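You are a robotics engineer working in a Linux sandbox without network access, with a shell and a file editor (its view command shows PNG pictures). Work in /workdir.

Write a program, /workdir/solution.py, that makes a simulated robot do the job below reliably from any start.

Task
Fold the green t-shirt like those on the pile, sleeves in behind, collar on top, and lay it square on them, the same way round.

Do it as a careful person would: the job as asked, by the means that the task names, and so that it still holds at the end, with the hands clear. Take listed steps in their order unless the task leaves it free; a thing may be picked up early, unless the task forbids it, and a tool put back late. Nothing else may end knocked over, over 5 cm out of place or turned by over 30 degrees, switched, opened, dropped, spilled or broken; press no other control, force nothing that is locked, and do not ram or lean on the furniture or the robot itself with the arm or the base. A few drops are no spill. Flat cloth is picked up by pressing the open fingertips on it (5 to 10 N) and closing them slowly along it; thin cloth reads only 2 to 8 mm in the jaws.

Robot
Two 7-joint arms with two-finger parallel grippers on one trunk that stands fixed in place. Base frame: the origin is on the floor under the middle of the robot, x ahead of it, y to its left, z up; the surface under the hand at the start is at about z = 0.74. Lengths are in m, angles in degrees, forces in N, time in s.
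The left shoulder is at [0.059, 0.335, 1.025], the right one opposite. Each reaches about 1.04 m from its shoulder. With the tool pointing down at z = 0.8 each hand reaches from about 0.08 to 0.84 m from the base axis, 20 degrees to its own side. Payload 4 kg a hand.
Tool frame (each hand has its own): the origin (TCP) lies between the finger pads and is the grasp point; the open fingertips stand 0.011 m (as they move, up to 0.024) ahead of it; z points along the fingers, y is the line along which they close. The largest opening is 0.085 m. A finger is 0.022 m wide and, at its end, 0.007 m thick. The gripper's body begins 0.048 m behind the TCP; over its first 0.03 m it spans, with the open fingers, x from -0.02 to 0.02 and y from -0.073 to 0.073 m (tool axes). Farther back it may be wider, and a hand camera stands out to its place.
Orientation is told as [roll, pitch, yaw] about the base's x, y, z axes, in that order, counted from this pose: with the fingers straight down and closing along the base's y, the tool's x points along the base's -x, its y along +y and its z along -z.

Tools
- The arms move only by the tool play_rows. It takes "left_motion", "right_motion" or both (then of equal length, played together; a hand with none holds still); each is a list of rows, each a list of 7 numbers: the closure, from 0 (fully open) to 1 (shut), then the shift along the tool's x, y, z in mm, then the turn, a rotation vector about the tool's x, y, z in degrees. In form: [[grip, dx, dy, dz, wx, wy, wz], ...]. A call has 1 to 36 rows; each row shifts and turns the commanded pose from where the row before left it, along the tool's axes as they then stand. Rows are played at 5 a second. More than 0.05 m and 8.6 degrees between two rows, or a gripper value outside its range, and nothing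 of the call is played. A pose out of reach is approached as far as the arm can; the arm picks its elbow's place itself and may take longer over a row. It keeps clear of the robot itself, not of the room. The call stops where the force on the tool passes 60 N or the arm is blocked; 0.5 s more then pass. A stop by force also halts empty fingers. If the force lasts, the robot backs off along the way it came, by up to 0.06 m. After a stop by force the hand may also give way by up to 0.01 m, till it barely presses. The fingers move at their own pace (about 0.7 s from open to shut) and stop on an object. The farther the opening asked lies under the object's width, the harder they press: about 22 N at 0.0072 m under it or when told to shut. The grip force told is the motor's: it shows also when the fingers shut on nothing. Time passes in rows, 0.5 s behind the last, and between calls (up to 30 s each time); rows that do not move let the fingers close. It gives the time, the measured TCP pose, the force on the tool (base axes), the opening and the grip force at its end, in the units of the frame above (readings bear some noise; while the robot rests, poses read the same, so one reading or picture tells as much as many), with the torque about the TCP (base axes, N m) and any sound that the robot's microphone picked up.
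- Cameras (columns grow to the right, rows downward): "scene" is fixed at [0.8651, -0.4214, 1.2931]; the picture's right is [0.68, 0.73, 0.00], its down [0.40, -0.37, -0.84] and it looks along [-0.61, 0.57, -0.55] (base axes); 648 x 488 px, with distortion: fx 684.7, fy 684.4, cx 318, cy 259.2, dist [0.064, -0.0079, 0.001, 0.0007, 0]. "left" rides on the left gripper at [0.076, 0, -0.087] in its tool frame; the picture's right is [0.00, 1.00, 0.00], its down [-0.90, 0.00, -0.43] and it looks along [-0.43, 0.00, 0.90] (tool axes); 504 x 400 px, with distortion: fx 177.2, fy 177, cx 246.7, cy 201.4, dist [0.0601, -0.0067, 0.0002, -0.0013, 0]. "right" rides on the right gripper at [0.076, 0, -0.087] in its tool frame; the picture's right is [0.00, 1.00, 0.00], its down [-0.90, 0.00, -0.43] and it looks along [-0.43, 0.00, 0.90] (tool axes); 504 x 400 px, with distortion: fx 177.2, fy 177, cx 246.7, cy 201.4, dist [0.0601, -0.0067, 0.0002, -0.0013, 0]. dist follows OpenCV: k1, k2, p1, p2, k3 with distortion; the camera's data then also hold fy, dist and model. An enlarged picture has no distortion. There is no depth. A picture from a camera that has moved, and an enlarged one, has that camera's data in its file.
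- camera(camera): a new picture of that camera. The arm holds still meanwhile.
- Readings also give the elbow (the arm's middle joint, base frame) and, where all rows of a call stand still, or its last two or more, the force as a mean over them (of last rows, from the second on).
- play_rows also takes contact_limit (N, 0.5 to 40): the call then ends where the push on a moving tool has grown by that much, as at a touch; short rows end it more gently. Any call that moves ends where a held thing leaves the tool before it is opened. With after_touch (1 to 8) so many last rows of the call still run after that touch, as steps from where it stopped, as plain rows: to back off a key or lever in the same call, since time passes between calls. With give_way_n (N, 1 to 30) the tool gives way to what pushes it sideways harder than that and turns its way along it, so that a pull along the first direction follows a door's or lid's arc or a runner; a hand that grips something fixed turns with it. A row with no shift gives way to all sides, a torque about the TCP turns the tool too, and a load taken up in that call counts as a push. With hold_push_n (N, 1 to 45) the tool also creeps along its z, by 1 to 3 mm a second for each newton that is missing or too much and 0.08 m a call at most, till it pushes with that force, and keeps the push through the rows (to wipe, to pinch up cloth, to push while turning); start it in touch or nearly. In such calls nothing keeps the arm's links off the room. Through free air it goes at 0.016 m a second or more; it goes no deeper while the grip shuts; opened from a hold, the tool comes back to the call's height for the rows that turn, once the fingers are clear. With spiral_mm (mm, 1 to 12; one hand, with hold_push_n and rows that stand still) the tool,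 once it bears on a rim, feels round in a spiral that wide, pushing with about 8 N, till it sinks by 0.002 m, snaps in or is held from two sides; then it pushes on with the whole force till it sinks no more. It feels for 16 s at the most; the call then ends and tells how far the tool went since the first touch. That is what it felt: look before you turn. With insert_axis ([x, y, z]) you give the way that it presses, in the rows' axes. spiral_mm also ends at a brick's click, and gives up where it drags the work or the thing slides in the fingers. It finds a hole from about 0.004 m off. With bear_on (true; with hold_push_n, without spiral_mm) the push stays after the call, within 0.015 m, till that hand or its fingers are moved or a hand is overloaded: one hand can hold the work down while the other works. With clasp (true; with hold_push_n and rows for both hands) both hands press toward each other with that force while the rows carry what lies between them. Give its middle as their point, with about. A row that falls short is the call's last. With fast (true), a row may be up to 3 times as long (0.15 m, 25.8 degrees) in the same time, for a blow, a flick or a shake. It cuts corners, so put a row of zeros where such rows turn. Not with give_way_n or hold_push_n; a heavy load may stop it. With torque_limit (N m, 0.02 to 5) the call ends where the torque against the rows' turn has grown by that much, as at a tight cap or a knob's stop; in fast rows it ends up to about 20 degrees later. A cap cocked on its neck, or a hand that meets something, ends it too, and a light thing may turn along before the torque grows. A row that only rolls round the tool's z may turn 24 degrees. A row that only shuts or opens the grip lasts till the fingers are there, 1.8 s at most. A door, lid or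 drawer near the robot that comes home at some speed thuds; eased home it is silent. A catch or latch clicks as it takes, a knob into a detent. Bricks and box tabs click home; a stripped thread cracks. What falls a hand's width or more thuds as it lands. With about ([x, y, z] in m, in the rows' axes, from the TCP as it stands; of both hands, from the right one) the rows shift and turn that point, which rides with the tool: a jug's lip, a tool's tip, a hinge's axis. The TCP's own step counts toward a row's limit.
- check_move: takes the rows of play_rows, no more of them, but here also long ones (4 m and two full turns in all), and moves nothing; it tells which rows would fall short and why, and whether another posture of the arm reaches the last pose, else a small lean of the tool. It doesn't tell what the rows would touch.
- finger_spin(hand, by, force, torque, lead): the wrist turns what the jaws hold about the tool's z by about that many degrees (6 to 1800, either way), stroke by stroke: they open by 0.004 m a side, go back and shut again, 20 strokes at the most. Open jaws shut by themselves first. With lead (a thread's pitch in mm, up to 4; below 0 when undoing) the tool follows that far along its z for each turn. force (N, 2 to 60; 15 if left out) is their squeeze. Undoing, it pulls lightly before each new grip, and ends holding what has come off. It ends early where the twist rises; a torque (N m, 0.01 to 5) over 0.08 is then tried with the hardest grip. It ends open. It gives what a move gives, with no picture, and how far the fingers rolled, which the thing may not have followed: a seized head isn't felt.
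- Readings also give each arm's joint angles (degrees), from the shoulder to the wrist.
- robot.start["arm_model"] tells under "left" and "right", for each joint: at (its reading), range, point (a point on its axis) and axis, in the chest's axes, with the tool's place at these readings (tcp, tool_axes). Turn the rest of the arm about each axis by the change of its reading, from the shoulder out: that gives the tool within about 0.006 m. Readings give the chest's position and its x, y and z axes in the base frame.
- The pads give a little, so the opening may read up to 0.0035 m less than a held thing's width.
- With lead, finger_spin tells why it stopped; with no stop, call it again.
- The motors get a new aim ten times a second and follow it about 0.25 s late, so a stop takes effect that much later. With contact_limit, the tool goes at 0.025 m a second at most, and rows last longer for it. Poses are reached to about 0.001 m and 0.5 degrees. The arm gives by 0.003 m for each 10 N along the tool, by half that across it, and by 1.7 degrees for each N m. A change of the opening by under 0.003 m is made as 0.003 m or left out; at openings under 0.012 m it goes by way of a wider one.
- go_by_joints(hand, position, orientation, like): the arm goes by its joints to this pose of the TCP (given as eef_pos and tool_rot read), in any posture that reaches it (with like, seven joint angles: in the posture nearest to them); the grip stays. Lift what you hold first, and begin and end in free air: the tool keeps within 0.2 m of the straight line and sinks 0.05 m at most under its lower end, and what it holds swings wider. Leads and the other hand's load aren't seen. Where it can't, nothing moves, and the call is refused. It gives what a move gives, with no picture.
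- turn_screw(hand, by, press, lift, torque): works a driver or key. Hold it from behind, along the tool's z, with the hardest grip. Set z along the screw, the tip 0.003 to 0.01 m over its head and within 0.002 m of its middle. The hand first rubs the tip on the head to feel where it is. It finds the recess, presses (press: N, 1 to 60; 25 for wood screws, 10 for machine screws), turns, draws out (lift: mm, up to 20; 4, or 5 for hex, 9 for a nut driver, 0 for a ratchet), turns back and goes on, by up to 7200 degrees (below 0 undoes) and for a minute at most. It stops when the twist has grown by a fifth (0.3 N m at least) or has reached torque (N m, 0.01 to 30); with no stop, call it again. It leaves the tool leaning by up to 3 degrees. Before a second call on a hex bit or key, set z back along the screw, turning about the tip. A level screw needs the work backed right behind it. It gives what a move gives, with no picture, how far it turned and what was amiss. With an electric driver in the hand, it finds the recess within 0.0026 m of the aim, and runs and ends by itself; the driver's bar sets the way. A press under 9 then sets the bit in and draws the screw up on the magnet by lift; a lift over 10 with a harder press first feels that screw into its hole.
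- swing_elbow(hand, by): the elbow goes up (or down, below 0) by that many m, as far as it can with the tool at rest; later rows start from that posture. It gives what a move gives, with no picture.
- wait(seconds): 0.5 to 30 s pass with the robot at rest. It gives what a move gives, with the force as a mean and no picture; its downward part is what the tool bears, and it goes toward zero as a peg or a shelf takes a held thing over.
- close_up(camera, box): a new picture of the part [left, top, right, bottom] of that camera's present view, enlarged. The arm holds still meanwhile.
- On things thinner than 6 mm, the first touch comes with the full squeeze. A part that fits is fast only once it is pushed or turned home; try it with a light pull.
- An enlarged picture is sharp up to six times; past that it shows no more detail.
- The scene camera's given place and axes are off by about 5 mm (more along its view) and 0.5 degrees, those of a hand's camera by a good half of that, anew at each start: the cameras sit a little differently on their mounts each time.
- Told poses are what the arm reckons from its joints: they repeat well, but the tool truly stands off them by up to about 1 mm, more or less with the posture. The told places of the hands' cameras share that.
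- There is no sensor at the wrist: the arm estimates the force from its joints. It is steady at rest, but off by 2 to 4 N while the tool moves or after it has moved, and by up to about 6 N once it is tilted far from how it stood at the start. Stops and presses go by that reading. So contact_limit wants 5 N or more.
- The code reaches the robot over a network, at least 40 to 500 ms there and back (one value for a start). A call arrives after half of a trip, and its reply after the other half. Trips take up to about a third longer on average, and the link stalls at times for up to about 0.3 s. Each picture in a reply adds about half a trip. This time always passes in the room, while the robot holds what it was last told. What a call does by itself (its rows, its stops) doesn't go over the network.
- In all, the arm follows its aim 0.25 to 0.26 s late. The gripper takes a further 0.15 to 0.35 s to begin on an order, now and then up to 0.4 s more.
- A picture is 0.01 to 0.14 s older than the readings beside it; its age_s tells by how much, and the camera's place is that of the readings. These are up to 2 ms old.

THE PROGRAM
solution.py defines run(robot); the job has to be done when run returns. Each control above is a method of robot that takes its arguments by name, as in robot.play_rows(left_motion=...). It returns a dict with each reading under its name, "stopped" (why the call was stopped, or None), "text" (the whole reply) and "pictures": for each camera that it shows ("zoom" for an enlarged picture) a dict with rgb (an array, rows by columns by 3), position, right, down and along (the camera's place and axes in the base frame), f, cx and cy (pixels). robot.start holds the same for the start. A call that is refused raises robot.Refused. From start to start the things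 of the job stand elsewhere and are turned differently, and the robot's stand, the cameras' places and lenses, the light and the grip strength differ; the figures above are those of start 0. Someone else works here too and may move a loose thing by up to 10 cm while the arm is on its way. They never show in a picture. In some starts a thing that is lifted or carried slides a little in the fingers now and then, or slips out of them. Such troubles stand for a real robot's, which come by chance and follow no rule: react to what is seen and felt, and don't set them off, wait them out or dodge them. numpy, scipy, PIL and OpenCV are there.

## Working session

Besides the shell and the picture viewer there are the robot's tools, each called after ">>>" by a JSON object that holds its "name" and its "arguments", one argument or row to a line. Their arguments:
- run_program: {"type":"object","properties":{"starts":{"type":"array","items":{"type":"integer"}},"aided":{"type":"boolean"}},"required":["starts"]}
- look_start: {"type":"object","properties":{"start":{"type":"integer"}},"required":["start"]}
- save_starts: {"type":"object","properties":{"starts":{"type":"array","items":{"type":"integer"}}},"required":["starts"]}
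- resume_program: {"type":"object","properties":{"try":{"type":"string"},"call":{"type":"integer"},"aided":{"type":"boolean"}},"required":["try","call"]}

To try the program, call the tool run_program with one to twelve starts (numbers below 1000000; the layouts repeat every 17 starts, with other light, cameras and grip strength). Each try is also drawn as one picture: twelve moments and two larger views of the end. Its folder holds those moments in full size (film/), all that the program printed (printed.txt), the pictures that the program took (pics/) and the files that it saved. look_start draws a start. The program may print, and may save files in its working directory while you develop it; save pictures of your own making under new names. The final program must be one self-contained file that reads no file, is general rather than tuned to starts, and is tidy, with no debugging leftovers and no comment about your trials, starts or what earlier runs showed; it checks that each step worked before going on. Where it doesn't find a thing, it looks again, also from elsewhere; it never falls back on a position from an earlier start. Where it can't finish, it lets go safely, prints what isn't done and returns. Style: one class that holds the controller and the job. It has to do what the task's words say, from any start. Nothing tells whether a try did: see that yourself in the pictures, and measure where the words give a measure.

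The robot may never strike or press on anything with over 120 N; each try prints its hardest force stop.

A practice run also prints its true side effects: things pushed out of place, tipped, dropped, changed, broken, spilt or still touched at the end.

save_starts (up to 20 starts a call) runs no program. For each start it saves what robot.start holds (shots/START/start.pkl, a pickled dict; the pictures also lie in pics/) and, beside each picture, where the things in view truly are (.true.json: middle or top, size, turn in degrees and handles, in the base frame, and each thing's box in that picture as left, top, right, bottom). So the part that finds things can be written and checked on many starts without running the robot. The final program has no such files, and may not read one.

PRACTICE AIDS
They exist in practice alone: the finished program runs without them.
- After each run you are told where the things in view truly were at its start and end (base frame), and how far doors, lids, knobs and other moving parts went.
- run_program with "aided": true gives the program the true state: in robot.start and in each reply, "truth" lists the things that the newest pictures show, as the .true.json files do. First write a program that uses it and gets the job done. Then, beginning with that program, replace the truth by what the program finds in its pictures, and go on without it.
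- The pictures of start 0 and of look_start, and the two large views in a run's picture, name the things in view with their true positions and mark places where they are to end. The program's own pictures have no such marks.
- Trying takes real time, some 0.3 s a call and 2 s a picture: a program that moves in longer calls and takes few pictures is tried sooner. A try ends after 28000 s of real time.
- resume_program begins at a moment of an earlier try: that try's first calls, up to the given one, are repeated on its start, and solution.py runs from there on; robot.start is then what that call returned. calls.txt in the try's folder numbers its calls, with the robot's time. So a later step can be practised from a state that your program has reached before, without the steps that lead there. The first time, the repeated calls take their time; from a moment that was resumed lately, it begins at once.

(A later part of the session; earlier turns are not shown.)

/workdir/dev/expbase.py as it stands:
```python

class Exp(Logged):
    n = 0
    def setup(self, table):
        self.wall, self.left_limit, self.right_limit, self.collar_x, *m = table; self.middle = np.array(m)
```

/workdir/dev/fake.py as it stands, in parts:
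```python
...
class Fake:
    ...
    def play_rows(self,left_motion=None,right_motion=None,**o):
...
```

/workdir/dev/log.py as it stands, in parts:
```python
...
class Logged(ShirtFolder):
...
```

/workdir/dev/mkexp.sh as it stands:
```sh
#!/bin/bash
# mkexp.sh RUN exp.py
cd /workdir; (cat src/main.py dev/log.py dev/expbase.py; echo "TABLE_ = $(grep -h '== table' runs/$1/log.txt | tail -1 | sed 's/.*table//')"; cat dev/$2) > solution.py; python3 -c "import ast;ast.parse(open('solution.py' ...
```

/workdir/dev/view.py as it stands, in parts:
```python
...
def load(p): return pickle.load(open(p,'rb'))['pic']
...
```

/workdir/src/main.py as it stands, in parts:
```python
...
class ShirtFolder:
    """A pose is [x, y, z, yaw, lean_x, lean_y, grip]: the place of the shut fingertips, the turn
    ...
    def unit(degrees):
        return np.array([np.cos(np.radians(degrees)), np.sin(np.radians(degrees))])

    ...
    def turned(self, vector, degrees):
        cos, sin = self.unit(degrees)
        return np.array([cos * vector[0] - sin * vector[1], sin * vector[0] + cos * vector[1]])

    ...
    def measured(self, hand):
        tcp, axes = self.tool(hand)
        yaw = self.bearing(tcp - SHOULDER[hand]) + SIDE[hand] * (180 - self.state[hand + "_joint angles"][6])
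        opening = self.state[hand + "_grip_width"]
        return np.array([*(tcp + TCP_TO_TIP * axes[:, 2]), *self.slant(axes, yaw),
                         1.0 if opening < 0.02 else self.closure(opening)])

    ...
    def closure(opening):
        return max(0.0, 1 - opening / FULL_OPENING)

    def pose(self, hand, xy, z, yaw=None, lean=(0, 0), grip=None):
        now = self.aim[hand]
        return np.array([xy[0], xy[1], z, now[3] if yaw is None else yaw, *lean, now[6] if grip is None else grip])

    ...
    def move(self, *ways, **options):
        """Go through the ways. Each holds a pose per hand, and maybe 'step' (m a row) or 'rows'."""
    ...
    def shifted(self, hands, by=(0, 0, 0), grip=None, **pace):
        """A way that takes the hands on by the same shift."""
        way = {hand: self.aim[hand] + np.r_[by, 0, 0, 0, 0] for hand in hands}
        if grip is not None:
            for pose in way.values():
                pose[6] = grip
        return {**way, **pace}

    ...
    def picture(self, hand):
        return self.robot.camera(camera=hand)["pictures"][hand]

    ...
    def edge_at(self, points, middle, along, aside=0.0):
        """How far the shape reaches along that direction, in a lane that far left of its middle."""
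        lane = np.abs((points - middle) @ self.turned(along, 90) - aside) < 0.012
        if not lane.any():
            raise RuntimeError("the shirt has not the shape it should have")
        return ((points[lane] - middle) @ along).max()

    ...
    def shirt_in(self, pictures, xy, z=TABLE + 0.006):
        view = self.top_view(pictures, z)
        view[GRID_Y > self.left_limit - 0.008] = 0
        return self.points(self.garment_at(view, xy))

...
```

View /workdir/pics/f.png

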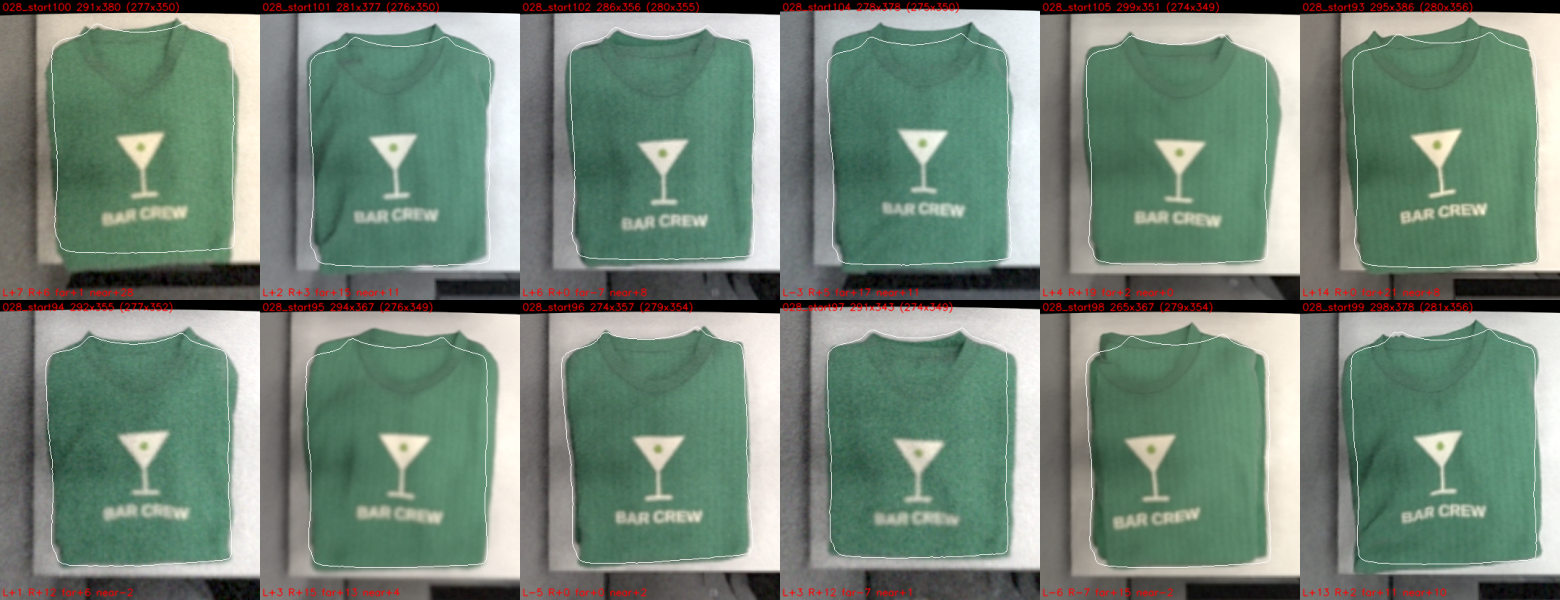

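View /workdir/pics/o.png

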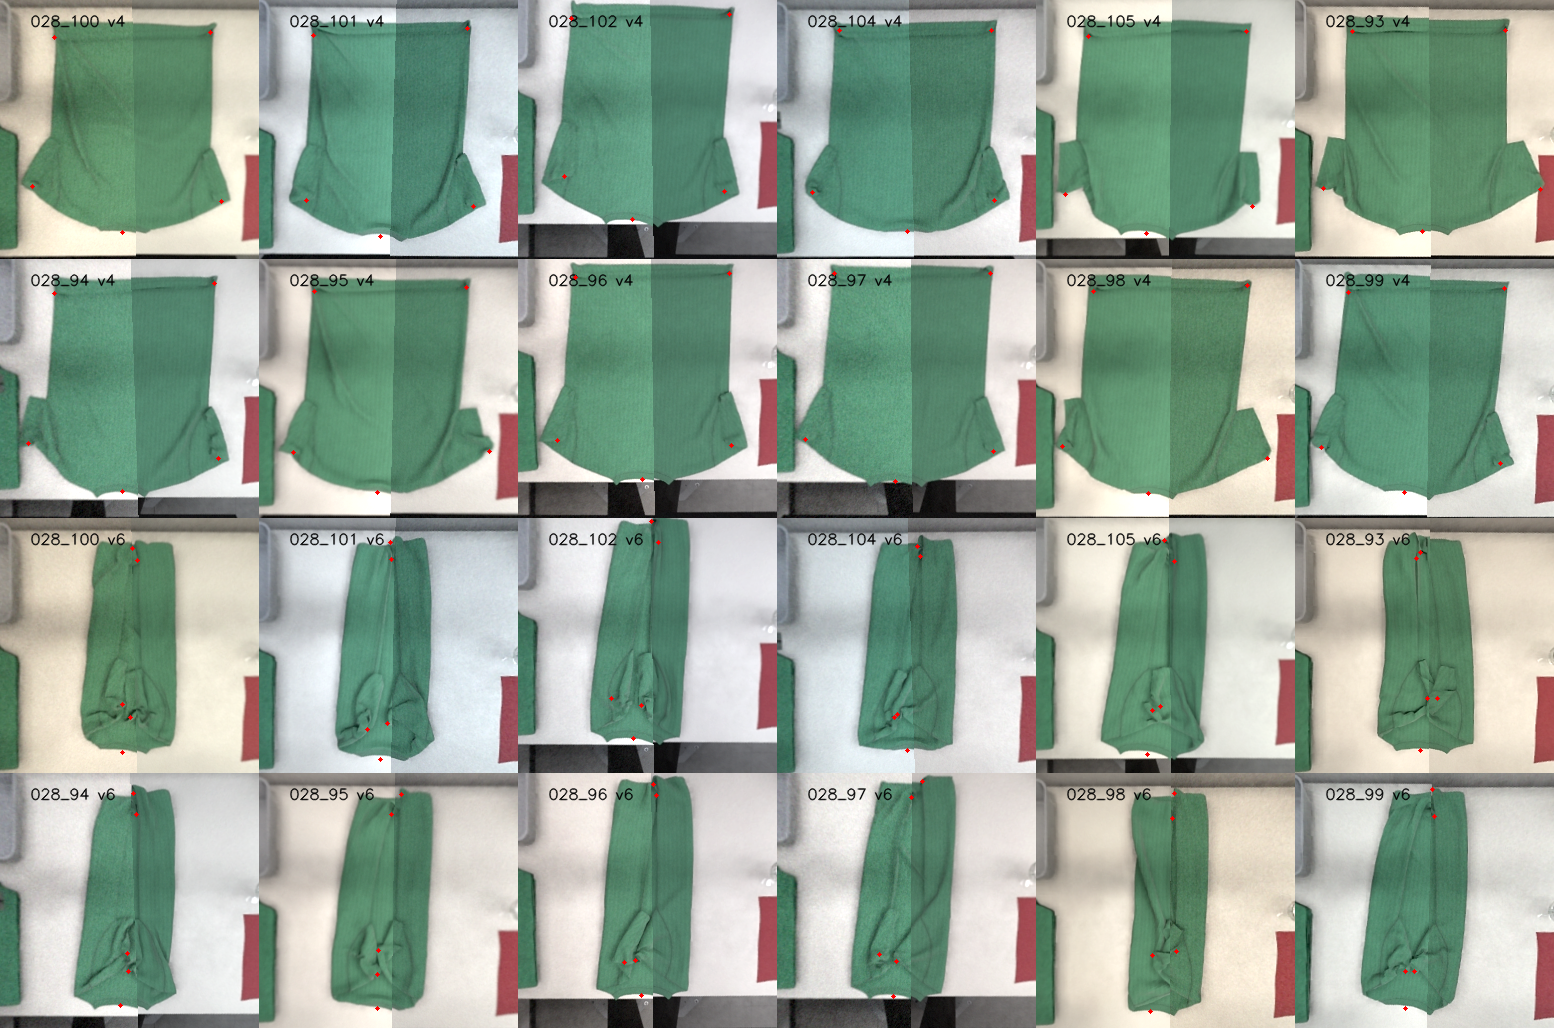

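```bash
cd /workdir && awk '/view v4/{f=1} /view v5/{n++} n==2{exit} f' runs/028_start98/log.txt | sed -n '/turn_flap/,$p' | cut -c1-150 | head -32; echo; sed -n '/lift_by_fold/,$p' runs/028_start100/log.txt | cut -c1-140 | head -40; python3 - <<'E'
import pickle,cv2,numpy as np,glob
ims=[]
for f in ('028_start98/rel5_right','028_start98/rel5_left','028_start96/rel5_right','028_start97/rel5_right'):
    p=pickle.load(open(f'runs/{f}.pkl','rb'))['pic']; im=np.ascontiguousarray(p['rgb'][...,::-1]); cv2.putText(im,f,(5,15),0,.5,(0,0,255),1); ims.append(im)
sc=sorted(glob.glob('runs/028_start100/pics/*scene.png'))[-2:]
for f in sc: ims.append(cv2.resize(cv2.imread(f),(504,400)))
cv2.imwrite('pics/z.png',np.vstack([np.hstack(ims[:3]),np.hstack(ims[3:6])]))
E
```

```text
turn_flap t=127.5 real=632  
     L [0.886 0.017 0.76 ] [174  40  -4] F [-3.8, 2.1, 0.8] w0.0036 [ 10  81 -57  45  96  48 -61]
     R [0.399 0.111 0.758] [-235    8    8] F [1.6, -1.7, 2.2] w0.0032 [  35   49  -30   95   43   37 -143]
let_go t=130.2 real=659  
     L [ 0.886 -0.006  0.842] [174  41  -4] F [-1.9, -2.1, -1.3] w0.0355 [ 13  76 -61  40  91  55 -54]
     R [0.399 0.111 0.757] [-235    8    8] F [1.2, -1.6, 2.0] w0.0029 [  35   49  -30   95   43   37 -143]
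fold_flap t=133.5 real=690  
     L [0.699 0.199 0.949] [174   0   0] F [-1.4, -1.1, 0.2] w0.0355 [ -2  65 -74  33  63 103 -24]
     R [0.399 0.111 0.757] [-235    8    8] F [0.8, -1.4, 1.8] w0.0029 [  35   49  -30   95   43   37 -143]
survey t=137.3 real=723  
     L [0.564 0.199 1.146] [90  5 -1] F [-1.2, -2.7, -0.2] w0.0000 [-12  41 -79  48  48 109  49]
     R [0.399 0.111 0.758] [-235    8    8] F [0.6, -1.2, 1.9] w0.0029 [  35   49  -30   95   43   37 -143]
  view v5 own [[0.843, -0.008, 0.751], [0.882, -0.228, 0.757], [0.377, -0.286, 0.748], [0.41, 0.087, 0.759]] neck [0.278, 0.063, 0.742] mid [0.58, -0.
  == edge -2
  == edge -7
  == edge -9
  == edge -11
let_go t=143.9 real=776  
     L [0.566 0.199 1.146] [90  5 -1] F [-1.8, -1.1, -1.2] w0.0000 [10 27 -9 49  5 99 73]
     R [0.397 0.086 0.839] [-235    8    8] F [0.6, -0.1, 0.2] w0.0348 [  29   40  -36   96   36   45 -136]
fold_flap t=146.4 real=796  
     L [0.565 0.199 1.146] [90  5 -1] F [-1.6, -0.6, -0.6] w0.0000 [10 27 -9 49  5 99 73]
     R [ 0.419 -0.151  0.899] [-235    0    0] F [1.1, 0.1, 0.4] w0.0348 [  -7   28  -48  105   24   57 -105]
survey t=151.0 real=805  
     L [0.565 0.199 1.147] [90  5 -1] F [-0.7, -0.8, -0.1] w0.0000 [ 10  27  -9  49   5 100  73]
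     R [ 0.565 -0.2    1.148] [-90   5   1] F [0.6, 0.0, 2.6] w0.0000 [-12  40 -76  48  46 109  51]

lift_by_fold t=243.5 real=1216  
     L [0.606 0.04  0.896] [89 -8  0] F [-1.6, 2.9, -2.9] w0.0517 [ 20  57 -20  41  12  91  58]
     R [ 0.602 -0.291  0.894] [-93  -7  38] F [-1.8, 0.7, 0.5] w0.0517 [-31  54 -34  67 -10  77  97]
pinch t=246.1 real=1230  
     L [ 0.604 -0.042  0.757] [89 -8  0] F [-0.4, 1.8, -0.8] w0.0517 [ 28  71 -18  35  13  82  54]
     R [ 0.603 -0.211  0.758] [-93  -6  38] F [-0.7, 2.0, 1.8] w0.0517 [-25  64 -33  75  -9  57  99]
pinch t=249.0 real=1271  
     L [ 0.577 -0.041  0.75 ] [90 -8  0] F [-3.2, 3.2, 5.9] w0.0084 [ 27  67 -18  46  13  75  51]
     R [ 0.576 -0.206  0.754] [-93  -6  38] F [-1.0, 2.6, 5.8] w0.0061 [-26  63 -34  82  -9  52 100]
lift_by_fold t=253.2 real=1335  
     L [ 0.391 -0.038  1.13 ] [89  1 -1] F [-1.3, 2.9, -1.0] w0.0080 [ 37  26 -22  55  10  99  36]
     R [ 0.388 -0.207  1.131] [-91   1  38] F [-1.8, 2.2, 0.4] w0.0061 [-64   8 -56  94 -31  87 100]
stack t=259.7 real=1412  
     L [0.627 0.421 1.136] [91  7  0] F [-2.0, 0.7, -2.3] w0.0080 [-14  34 -12  39   6 100  95]
     R [0.63  0.251 1.135] [-82  16  39] F [-2.5, 2.4, 0.3] w0.0061 [ 29  49 -35  31  12  64  53]
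stack t=266.4 real=1483  
     L [0.268 0.416 0.803] [91 -6 -2] F [3.6, 1.7, 3.0] w0.0080 [-30  19 -10 137   7  30 104]
     R [0.271 0.245 0.804] [-89   0  38] F [3.5, 1.9, 3.0] w0.0061 [ 41  45 -29 110   1  -4  34]
let_go t=269.0 real=1503  
     L [0.232 0.415 0.881] [91 -3 -1] F [-1.4, 3.0, -2.3] w0.0352 [-39   0 -12 137   0  46 116]
     R [0.234 0.244 0.881] [-89  -1  38] F [-1.1, 0.7, -0.7] w0.0348 [ 42  35 -31 109  -2   6  30]
stack t=272.6 real=1506  
     L [0.415 0.333 1.   ] [91  0  0] F [-2.1, 2.5, -2.2] w0.0352 [-21  10 -24 101   4  70  85]
     R [ 0.448 -0.1    0.998] [-89   0   0] F [-0.6, -0.4, -0.3] w0.0348 [ 13  23 -26  85  10  74  51]
picture_over t=276.1 real=1508  
     L [0.37  0.213 1.146] [180   0   0] F [-1.8, 1.6, -1.7] w0.0000 [ -3   4 -25  81   2  96 -22]
     R [ 0.448 -0.1    0.999] [-89   0   0] F [-0.5, 0.7, -0.6] w0.0348 [ 13  23 -26  85  10  74  51]
  view v10 own [[0.504, 0.402, 0.781], [0.502, 0.253, 0.781], [0.492, 0.303, 0.797], [0.473, 0.385, 0.786]] neck [0.59, 0.349, 0.781] mid [0
picture_over t=278.9 real=1511  
     L [0.348 0.35  1.145] [180   0   0] F [-2.5, 1.9, -0.8] w0.0000 [-16  -3 -11  86   0  96   5]
     R [ 0.448 -0.1    0.999] [-89   0   0] F [-0.5, 0.4, -0.8] w0.0348 [ 13  23 -26  85  10  74  51]
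  view v10 own [[0.504, 0.402, 0.781], [0.502, 0.253, 0.781], [0.492, 0.303, 0.797], [0.473, 0.385, 0.786]] neck [0.59, 0.349, 0.781] mid [0
  == outline {'centre': [0.403, 0.334], 'along': [1.0, 0.016], 'length': 0.372, 'width': 0.28}
  == measure_pile {'centre': [0.403, 0.334], 'along': [1.0, 0.016], 'length': 0.372, 'width': 0.28, 'top': 0.807}
```

View /workdir/pics/z.png

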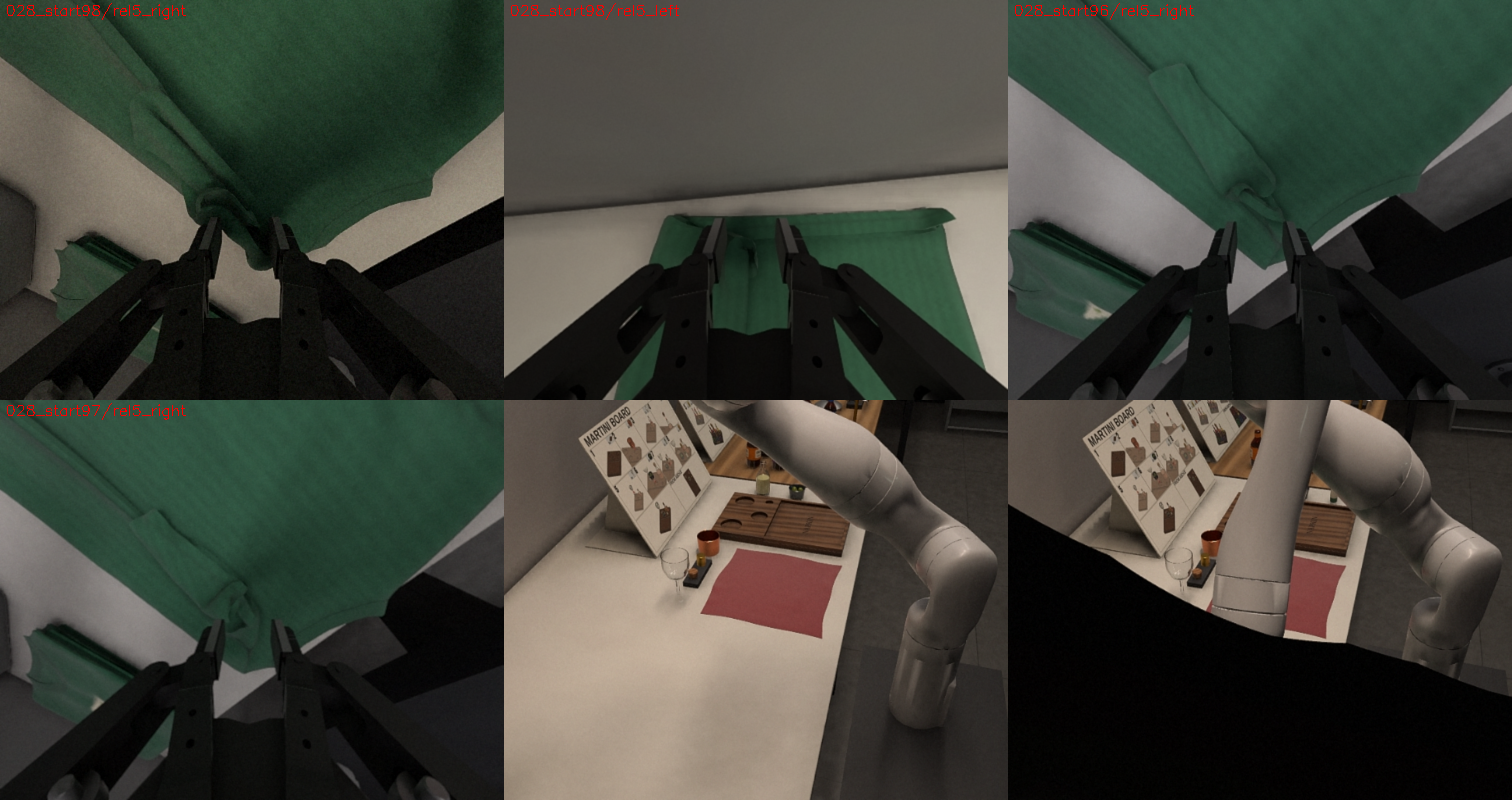

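```bash
cd /workdir && sed -n 52,72p runs/028_start98/calls.txt | cut -c1-160; cat dev/snaps.py; python3 - <<'E'
import pickle,cv2,numpy as np,glob
p=pickle.load(open('runs/028_start98/rel5_right.pkl','rb'))['pic']; im=p['rgb'][130:330,150:370,::-1].astype('f4'); im=np.clip((im/110)**.7*255,0,255).astype('u1')
cv2.imwrite('pics/z.png',cv2.resize(im,None,fx=3.5,fy=3.5,interpolation=cv2.INTER_CUBIC))
E
```

```text
52 130.2 s play_rows
53 130.5 s camera
54 133.5 s play_rows
55 137.3 s play_rows
56 141.4 s go_by_joints
57 141.7 s camera
58 143.9 s play_rows
59 144.1 s camera
60 146.4 s play_rows
61 151.0 s play_rows
62 155.0 s go_by_joints
63 155.2 s camera
64 155.6 s camera
65 159.4 s play_rows
66 165.5 s go_by_joints
67 168.7 s go_by_joints
68 170.9 s play_rows
69 173.0 s play_rows
70 175.5 s play_rows
71 180.7 s play_rows
72 182.8 s play_rows
import sys,glob,cv2,numpy as np
fs=sorted(glob.glob(f'/workdir/runs/{sys.argv[1]}*/snap*.png')); cols=int(sys.argv[2]) if len(sys.argv)>2 else 5
if len(sys.argv)>3: fs=[fs[int(i)-1] for i in sys.argv[3:]]
W=1560//cols; ims=[cv2.resize(cv2.imread(f),(W,W*3//4),interpolation=cv2.INTER_AREA) for f in fs]
while len(ims)%cols: ims.append(ims[0]*0)
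cv2.imwrite('/workdir/pics/t.png',np.vstack([np.hstack(ims[i:i+cols]) for i in range(0,len(ims),cols)]))
```

View /workdir/pics/z.png

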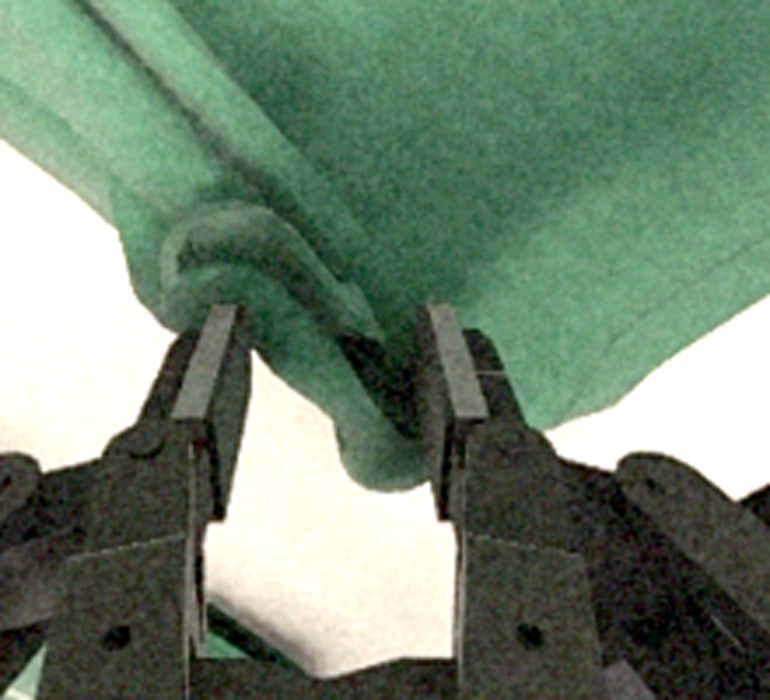

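```bash
cd /workdir && cat > dev/e30.py <<'E'
def shot(k, label, hand="right", other="left"):
    k.n += 1
    r = k.robot.camera(camera=hand)
    im = np.asarray(r["pictures"][hand]["rgb"])[130:330, 130:397, ::-1].astype("f4")
    im = np.ascontiguousarray(np.clip((im / np.percentile(im, 97)) ** .7 * 255, 0, 255).astype("u1"))
    im = cv2.resize(im, None, fx=2, fy=2, interpolation=cv2.INTER_CUBIC)
    cv2.putText(im, "%d %s" % (k.n, label), (5, 25), 0, 0.9, (0, 0, 255), 2)
    cv2.imwrite("snap%02d.png" % k.n, im)
    tr = r.get("truth") or []
    t = {t["name"]: t for t in (tr["things"] if isinstance(tr, dict) else tr)}.get("green t-shirt")
    print(k.n, label, np.round(k.measured(hand)[:3], 3), t and t["own_corners"][3], t and t["top_z"])
def start(robot):
    k = Exp(robot); k.setup(TABLE_); k.tag = "x"
    if "right_eef_pos" not in k.state: k.state = robot.wait(seconds=0.5)
    return k
E
cat > dev/e31.py <<'E'
def run(robot):
    k = start(robot); h = ["right"]; on = -0.025 * k.unit(84); g = k.closure(0.035)
    shot(k, "held")
    k.move(k.shifted(h, grip=g), k.shifted(h, (*on, 0.01), g, step=0.015), k.shifted(h, (*on, 0.08), g, step=0.03)); shot(k, "up")
    robot.wait(seconds=2); shot(k, "waited")
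    k.move(k.shifted(h, grip=0.0)); shot(k, "wide")
    k.move(k.shifted(h, (0, 0, 0.03))); shot(k, "higher")
    k.move(k.shifted(h, (0, 0, 0.03))); shot(k, "higher")
E
cat dev/e30.py dev/e31.py > dev/ex.py; dev/mkexp.sh 028_start98 ex.py
```

```text
(no output)
```

>>> {"name": "resume_program", "arguments": {
  "try": "028_start98",
  "call": 57,
  "aided": true
}}

```text
start 98: the program ran to its end; ended at 153 s after 11 calls; force stops 0; side effects: none; picture: runs/029_start98/film.png
truly, at the start (base frame, m): green t-shirt middle [0.404, 0.051, 0.753], its own corners (two of the hem, then the upper outer ends) [[0.599, -0.174, 0.742], [0.599, 0.246, 0.741], [0.279, 0.305, 0.752], [0.294, -0.182, 0.776]], the middle of its top edge [0.267, 0.062, 0.743], 45% lying open; small martini glass middle [0.567, -0.345, 0.796], turned 90.0 degrees; folded green t-shirt middle [0.423, 0.476, 0.769], turned -89.0 degrees; folded green t-shirt middle [0.44, 0.481, 0.749], turned -91.0 degrees; carafe stopper middle [0.56, -0.418, 0.758], turned 90.0 degrees; small holder middle [0.56, -0.446, 0.746], turned -90.0 degrees; atomiser cap middle [0.56, -0.472, 0.764], turned 90.0 degrees; napkin middle [0.379, -0.445, 0.74], its own corners [[0.245, -0.309, 0.741], [0.241, -0.569, 0.742], [0.504, -0.576, 0.741], [0.508, -0.316, 0.741]], 100% lying open
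truly, at the end (base frame, m): green t-shirt middle [0.565, -0.017, 0.748], its own corners (two of the hem, then the upper outer ends) [[0.818, 0.002, 0.746], [0.875, -0.215, 0.757], [0.378, -0.289, 0.747], [0.379, 0.095, 0.78]], the middle of its top edge [0.267, 0.051, 0.742], 65% lying open; folded green t-shirt middle [0.423, 0.476, 0.769], turned -89.0 degrees; folded green t-shirt middle [0.44, 0.481, 0.749], turned -91.0 degrees
1 held [0.399 0.111 0.758] [0.41, 0.087, 0.759] 0.787
2 up [0.397 0.086 0.837] [0.417, 0.072, 0.838] 0.849
3 waited [0.397 0.086 0.837] [0.417, 0.072, 0.837] 0.848
4 wide [0.396 0.086 0.838] [0.393, 0.092, 0.854] 0.854
5 higher [0.396 0.085 0.868] [0.379, 0.095, 0.78] 0.786
6 higher [0.397 0.086 0.898] [0.379, 0.095, 0.78] 0.786
```

```bash
cd /workdir && python3 dev/snaps.py 029 3
```

```text
(no output)
```

View /workdir/pics/t.png

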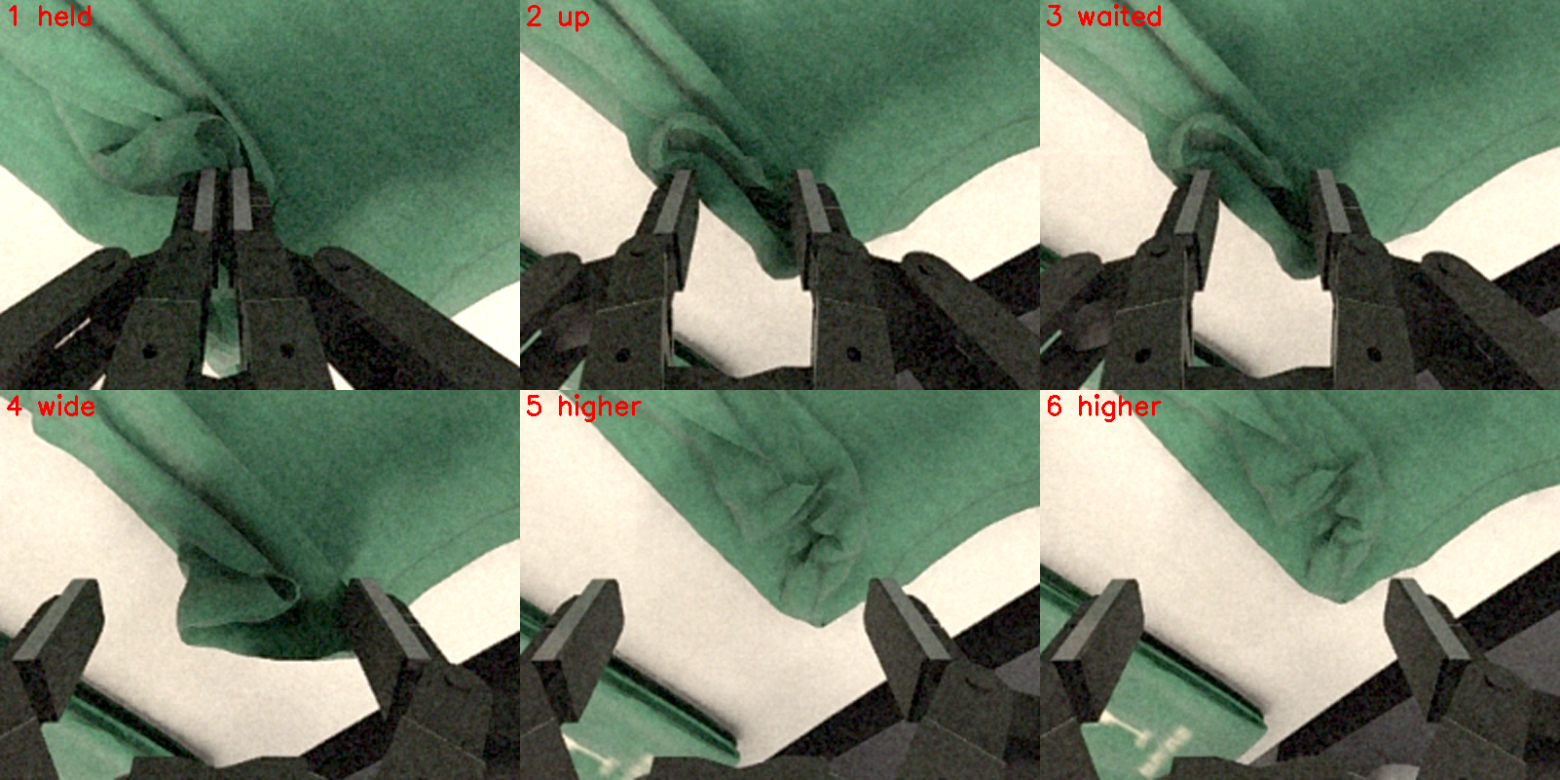

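```bash
cd /workdir && cat >> dev/e30.py <<'E'
def corner(k, hand="right"):
    tr = k.robot.camera(camera=hand).get("truth") or []
    t = {t["name"]: t for t in (tr["things"] if isinstance(tr, dict) else tr)}.get("green t-shirt")
    return np.array(t["own_corners"][3])
def stuck(k, label, h=("right",)):
    a = corner(k); k.move(k.shifted(h, (0.0, 0.01, 0.045))); b = corner(k); shot(k, label)
    print("   ", label, "moved", np.round(b - a, 3))
    if b[2] - a[2] < 0.015: return False
    k.move(k.shifted(h, (0, -0.01, -0.045))); return True
def spun(k, d, h="right"): return {h: k.aim[h] + np.r_[0, 0, 0, d, 0, 0]}
def by(k, d, h="right", **p): return {h: k.aim[h] + np.array(d, float), **p}
E
cat > dev/e31.py <<'E'
def run(robot):
    k = start(robot); h = ["right"]; g = k.closure(0.035)
    k.move(k.shifted(h, grip=g))
    if not stuck(k, "open"): return
    k.move(k.shifted(h, grip=0.0), k.shifted(h, grip=g))
    if not stuck(k, "wide"): return
    k.move(k.shifted(h, grip=1.0)); k.move(k.shifted(h, grip=g))
    if not stuck(k, "reshut"): return
    k.move(by(k, [0,0,0,-50,0,0,0]), by(k, [0]*7))
    if not stuck(k, "roll-"): return
    k.move(by(k, [0,0,0,50,0,0,0]), by(k, [0]*7))
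    if not stuck(k, "roll+"): return
    k.move(k.shifted(h, rows=4), hold_push_n=5); k.move(k.shifted(h, (0, 0, 0.008)))
    if not stuck(k, "press"): return
    k.robot.play_rows(right_motion=[[g,0,0,-40,0,0,0],[g,0,0,40,0,0,0]]*3, fast=True)
    if not stuck(k, "shake"): return
E
cat dev/e30.py dev/e31.py > dev/ex.py; dev/mkexp.sh 028_start98 ex.py
```

```text
(no output)
```

>>> {"name": "resume_program", "arguments": {
  "try": "028_start98",
  "call": 57,
  "aided": true
}}

```text
start 98: the program ran to its end; ended at 157 s after 11 calls; force stops 0; side effects: none; picture: runs/030_start98/film.png
truly, at the start (base frame, m): green t-shirt middle [0.404, 0.051, 0.753], its own corners (two of the hem, then the upper outer ends) [[0.599, -0.174, 0.742], [0.599, 0.246, 0.741], [0.279, 0.305, 0.752], [0.294, -0.182, 0.776]], the middle of its top edge [0.267, 0.062, 0.743], 45% lying open; small martini glass middle [0.567, -0.345, 0.796], turned 90.0 degrees; folded green t-shirt middle [0.423, 0.476, 0.769], turned -89.0 degrees; folded green t-shirt middle [0.44, 0.481, 0.749], turned -91.0 degrees; carafe stopper middle [0.56, -0.418, 0.758], turned 90.0 degrees; small holder middle [0.56, -0.446, 0.746], turned -90.0 degrees; atomiser cap middle [0.56, -0.472, 0.764], turned 90.0 degrees; napkin middle [0.379, -0.445, 0.74], its own corners [[0.245, -0.309, 0.741], [0.241, -0.569, 0.742], [0.504, -0.576, 0.741], [0.508, -0.316, 0.741]], 100% lying open
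truly, at the end (base frame, m): green t-shirt middle [0.569, -0.009, 0.746], its own corners (two of the hem, then the upper outer ends) [[0.827, -0.004, 0.746], [0.876, -0.221, 0.757], [0.378, -0.288, 0.747], [0.399, 0.096, 0.785]], the middle of its top edge [0.27, 0.055, 0.742], 69% lying open; folded green t-shirt middle [0.423, 0.476, 0.769], turned -89.0 degrees; folded green t-shirt middle [0.44, 0.481, 0.749], turned -91.0 degrees
1 open [0.399 0.12  0.802] [0.42, 0.106, 0.807] 0.816
    open moved [0.002 0.012 0.037]
2 wide [0.399 0.122 0.803] [0.399, 0.096, 0.785] 0.792
    wide moved [-0.007  0.007  0.003]
```

```bash
cd /workdir && sed -n 40,52p runs/028_start98/calls.txt | cut -c1-160;  awk '/view v4/{f=1} /turn_flap/{exit} f' runs/028_start98/log.txt | tail -22 | cut -c1-150; cat > dev/e31.py <<'E'
def run(robot):
    k = start(robot); h = ["right"]; g = k.closure(0.035)
    shot(k, "held")
    k.move(k.shifted(h, (0, 0, 0.012))); shot(k, "held up")
    k.move(k.shifted(h, grip=g)); shot(k, "open")
    k.move(k.shifted(h, (0, 0, 0.03))); shot(k, "up")
    k.move(k.shifted(h, (0, 0, 0.03))); shot(k, "up")
    k.move(k.shifted(h, (0, 0, 0.03))); shot(k, "up")
E
cat dev/e30.py dev/e31.py > dev/ex.py; dev/mkexp.sh 028_start98 ex.py
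```

```text
40 100.9 s play_rows
41 102.4 s play_rows
42 104.6 s play_rows
43 104.9 s camera
44 105.3 s camera
45 108.9 s play_rows
46 114.9 s go_by_joints
47 118.0 s go_by_joints
48 120.1 s play_rows
49 121.5 s play_rows
50 123.5 s play_rows
51 127.5 s play_rows
52 130.2 s play_rows
     R [ 0.566 -0.202  1.146] [-90   5   1] F [0.3, 0.6, 0.5] w0.0000 [  7  27 -15  49   7  99  72]
smooth_sleeves t=102.4 real=560  
     L [0.417 0.31  0.891] [60  0  0] F [-0.8, -1.5, -0.7] w0.0000 [-11  17 -17 114   7  50 110]
     R [ 0.566 -0.202  1.146] [-90   5   1] F [0.3, 0.7, 0.7] w0.0000 [  7  27 -15  49   7  99  72]
survey t=104.6 real=562  
     L [0.566 0.2   1.146] [90  5 -1] F [-2.5, -1.4, -1.9] w0.0000 [  8  28 -13  48   7 100  72]
     R [ 0.565 -0.201  1.146] [-90   5   1] F [-0.3, 0.5, 1.2] w0.0000 [  7  27 -15  49   7  99  71]
  view v4 own [[0.864, 0.221, 0.763], [0.882, -0.228, 0.758], [0.377, -0.287, 0.748], [0.411, 0.312, 0.754]] neck [0.274, 0.06, 0.742] mid [0.584, 0.0
  == body [[0.692, 0.019], [0.995, -0.096], 0.464]
  == body [[0.692, 0.019], [0.995, -0.096], 0.464]
fold_flap t=108.9 real=566  
     L [0.903 0.227 0.847] [174  40  -4] F [-1.4, -1.0, 0.0] w0.0365 [10 58  6 61 -9 21  5]
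     R [0.369 0.025 0.847] [-135    7    8] F [0.1, -0.5, 0.3] w0.0424 [ 44  27  -8 109   8  34 -12]
fold_flap t=120.1 real=575  
     L [0.902 0.229 0.807] [175  41  -4] F [-1.0, -2.4, -1.2] w0.0365 [-15  75 -62  61  94  43 -50]
     R [0.399 0.304 0.806] [-136   26   25] F [0.2, -0.5, 2.3] w0.0424 [ 52  53 -30  86  83  35 -88]
pinch t=121.5 real=579  
     L [0.902 0.228 0.753] [175  40  -4] F [-1.3, -1.6, -1.2] w0.0365 [-14  79 -60  61  99  40 -54]
     R [0.399 0.306 0.752] [-135   26   26] F [-0.1, -0.9, 1.2] w0.0424 [  53   58  -26   88   96   31 -101]
pinch t=123.5 real=595  
     L [0.907 0.212 0.752] [174  41  -4] F [-2.0, 1.6, 4.4] w0.0036 [-12  80 -59  59  98  40 -55]
     R [0.417 0.294 0.747] [-135   26   26] F [0.5, 0.5, 4.5] w0.0032 [  51   58  -26   88   96   30 -100]
```

>>> {"name": "resume_program", "arguments": {
  "try": "028_start98",
  "call": 50,
  "aided": true
}}

```text
start 98: the program ran to its end; ended at 131 s after 11 calls; force stops 0; side effects: crew shirt is still touched; picture: runs/031_start98/film.png
truly, at the start (base frame, m): green t-shirt middle [0.404, 0.051, 0.753], its own corners (two of the hem, then the upper outer ends) [[0.599, -0.174, 0.742], [0.599, 0.246, 0.741], [0.279, 0.305, 0.752], [0.294, -0.182, 0.776]], the middle of its top edge [0.267, 0.062, 0.743], 45% lying open; small martini glass middle [0.567, -0.345, 0.796], turned 90.0 degrees; folded green t-shirt middle [0.423, 0.476, 0.769], turned -89.0 degrees; folded green t-shirt middle [0.44, 0.481, 0.749], turned -91.0 degrees; carafe stopper middle [0.56, -0.418, 0.758], turned 90.0 degrees; small holder middle [0.56, -0.446, 0.746], turned -90.0 degrees; atomiser cap middle [0.56, -0.472, 0.764], turned 90.0 degrees; napkin middle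 [0.379, -0.445, 0.74], its own corners [[0.245, -0.309, 0.741], [0.241, -0.569, 0.742], [0.504, -0.576, 0.741], [0.508, -0.316, 0.741]], 100% lying open
truly, at the end (base frame, m): green t-shirt middle [0.587, 0.03, 0.744], its own corners (two of the hem, then the upper outer ends) [[0.87, 0.211, 0.756], [0.882, -0.228, 0.758], [0.377, -0.286, 0.748], [0.423, 0.314, 0.758]], the middle of its top edge [0.279, 0.064, 0.742], 89% lying open; folded green t-shirt middle [0.423, 0.476, 0.769], turned -89.0 degrees; folded green t-shirt middle [0.44, 0.481, 0.749], turned -91.0 degrees; laundry basket middle [0.78, 0.49, 0.777], turned -90.0 degrees
1 held [0.416 0.294 0.747] [0.424, 0.307, 0.762] 0.769
2 held up [0.417 0.292 0.757] [0.425, 0.308, 0.77] 0.77
3 open [0.416 0.294 0.76 ] [0.423, 0.314, 0.758] 0.769
4 up [0.417 0.293 0.789] [0.423, 0.314, 0.758] 0.769
5 up [0.416 0.295 0.819] [0.423, 0.314, 0.758] 0.769
6 up [0.416 0.293 0.849] [0.423, 0.314, 0.758] 0.769
```

```bash
cd /workdir && cat >> dev/e30.py <<'E'
def side(k, label, cam="left", hand="right", half=45):
    k.n += 1
    p = k.robot.camera(camera=cam)["pictures"][cam]
    d = k.measured(hand)[:3] + (0, 0, 0.005) - p["position"]; z = d @ p["along"]
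    u, v = p["f"] * (d @ p["right"]) / z + p["cx"], p["f"] * (d @ p["down"]) / z + p["cy"]
    im = np.asarray(k.robot.close_up(camera=cam, box=[int(u - half * 4 / 3), int(v - half), int(u + half * 4 / 3), int(v + half)])["pictures"]["zoom"]["rgb"])[..., ::-1].astype("f4")
    im = np.ascontiguousarray(np.clip((im / np.percentile(im, 97)) ** .6 * 255, 0, 255).astype("u1"))
    cv2.putText(im, "%d %s" % (k.n, label), (5, 25), 0, 0.9, (0, 0, 255), 2)
    cv2.imwrite("snap%02d.png" % k.n, im)
E
cat > dev/e31.py <<'E'
def run(robot):
    k = start(robot); h = ["right"]; g = k.closure(0.035)
    k.move({"left": k.pose("left", (0.4, 0.28), 0.95, 90, (0, -30))}, {"left": k.pose("left", (0.39, 0.235), 0.785, 90, (0, -45))})
    side(k, "held")
    k.move(k.shifted(h, grip=g)); side(k, "open")
    k.move(k.shifted(h, (0, -0.025, 0.01), step=0.015)); side(k, "brush")
    k.move(k.shifted(h, (0, 0, 0.03))); side(k, "up")
    k.move(k.shifted(h, (0, 0, 0.03))); side(k, "up", half=35)
    k.move({"left": k.pose("left", (0.45, 0.22), 0.80, 60, 45 * k.unit(-120))}); side(k, "up", half=35)
E
cat dev/e30.py dev/e31.py > dev/ex.py; dev/mkexp.sh 028_start98 ex.py
```

```text
(no output)
```

>>> {"name": "resume_program", "arguments": {
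  "try": "028_start98",
  "call": 57
}}

```text
start 98: the program crashed; ended at 154 s after 15 calls; force stops 0; side effects: crew shirt is still touched; picture: runs/032_start98/film.png
truly, at the start (base frame, m): green t-shirt middle [0.404, 0.051, 0.753], its own corners (two of the hem, then the upper outer ends) [[0.599, -0.174, 0.742], [0.599, 0.246, 0.741], [0.279, 0.305, 0.752], [0.294, -0.182, 0.776]], the middle of its top edge [0.267, 0.062, 0.743], 45% lying open; small martini glass middle [0.567, -0.345, 0.796], turned 90.0 degrees; folded green t-shirt middle [0.423, 0.476, 0.769], turned -89.0 degrees; folded green t-shirt middle [0.44, 0.481, 0.749], turned -91.0 degrees; carafe stopper middle [0.56, -0.418, 0.758], turned 90.0 degrees; small holder middle [0.56, -0.446, 0.746], turned -90.0 degrees; atomiser cap middle [0.56, -0.472, 0.764], turned 90.0 degrees; napkin middle [0.379, -0.445, 0.74], its own corners [[0.245, -0.309, 0.741], [0.241, -0.569, 0.742], [0.504, -0.576, 0.741], [0.508, -0.316, 0.741]], 100% lying open
truly, at the end (base frame, m): green t-shirt middle [0.576, -0.013, 0.753], its own corners (two of the hem, then the upper outer ends) [[0.839, -0.009, 0.745], [0.88, -0.227, 0.757], [0.377, -0.287, 0.748], [0.418, 0.072, 0.828]], the middle of its top edge [0.274, 0.058, 0.742], 68% lying open; folded green t-shirt middle [0.423, 0.476, 0.769], turned -89.0 degrees; folded green t-shirt middle [0.44, 0.481, 0.749], turned -91.0 degrees
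Traceback (most recent call last):
  File "solution.py", line 889, in run
    k.move(k.shifted(h, (0, 0, 0.03))); side(k, "up", half=35)
                                        ~~~~^^^^^^^^^^^^^^^^^^
  File "solution.py", line 878, in side
    im = np.asarray(k.robot.close_up(camera=cam, box=[int(u - half * 4 / 3), int(v - half), int(u + half * 4 / 3), int(v + half)])["pictures"]["zoom"]["rgb"])[..., ::-1].astype("f4")
                    ~~~~~~~~~~~~~~~~^^^^^^^^^^^^^^^^^^^^^^^^^^^^^^^^^^^^^^^^^^^^^^^^^^^^^^^^^^^^^^^^^^^^^^^^^^^^^^^^^^^^^^^^^^^^^^
Refused: -6 is not a number from 0 to 400
```

```bash
cd /workdir && python3 dev/snaps.py 032 3
```

```text
(no output)
```

View /workdir/pics/t.png

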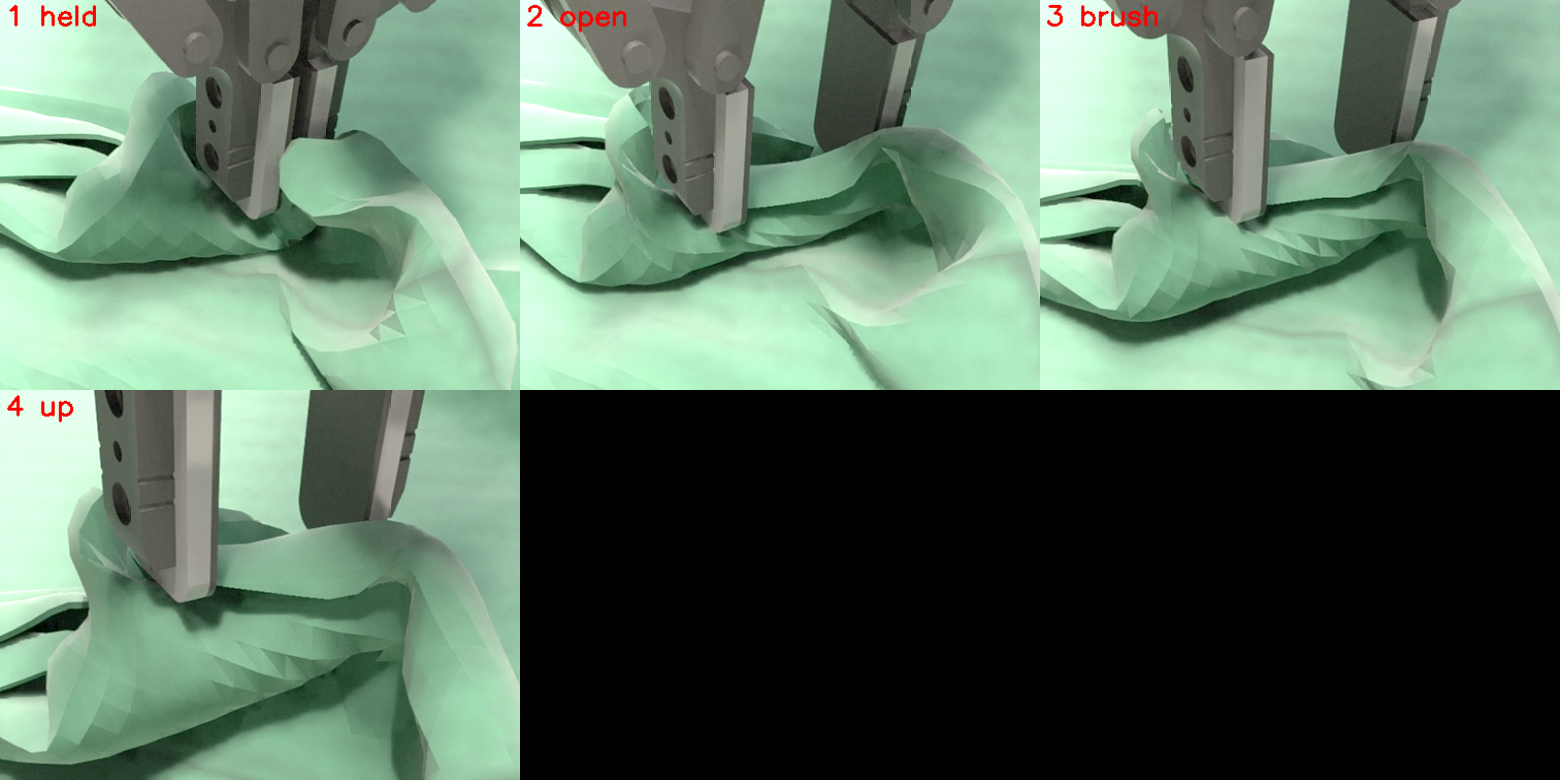

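```bash
cd /workdir && cat >> dev/e30.py <<'E'
def edges(k, label):
    m, al = np.array([0.692, 0.019]), np.array([0.995, -0.096]); out = k.turned(al, 90)
    s = k.shirt_in([Logged.picture(k, "left")], m); c = m - 0.42 * al
    print(label, [int(1000 * (ShirtFolder.edge_at(k, s, c + d * al, out) - 0.139)) for d in (0.07, 0.11, 0.15, 0.19, 0.3, 0.4, 0.5)], corner(k, "left"))
E
cat > dev/e31.py <<'E'
def run(robot):
    k = start(robot); h = ["right"]; g = k.closure(0.035); al = np.array([0.995, -0.096]); out = k.turned(al, 90)
    edges(k, "held")
    k.move(k.shifted(h, grip=g), k.shifted(h, (*(-0.015 * out - 0.015 * al), 0.012), g, step=0.015)); edges(k, "brush"); shot(k, "brush")
    for i in range(4):
        k.move(k.shifted(h, (*(-0.02 * al), 0.005), g, step=0.015)); edges(k, "pull"); shot(k, "pull")
    k.move(k.shifted(h, (0, 0, 0.06))); edges(k, "up"); shot(k, "up")
E
cat dev/e30.py dev/e31.py > dev/ex.py; dev/mkexp.sh 028_start98 ex.py
```

```text
(no output)
```

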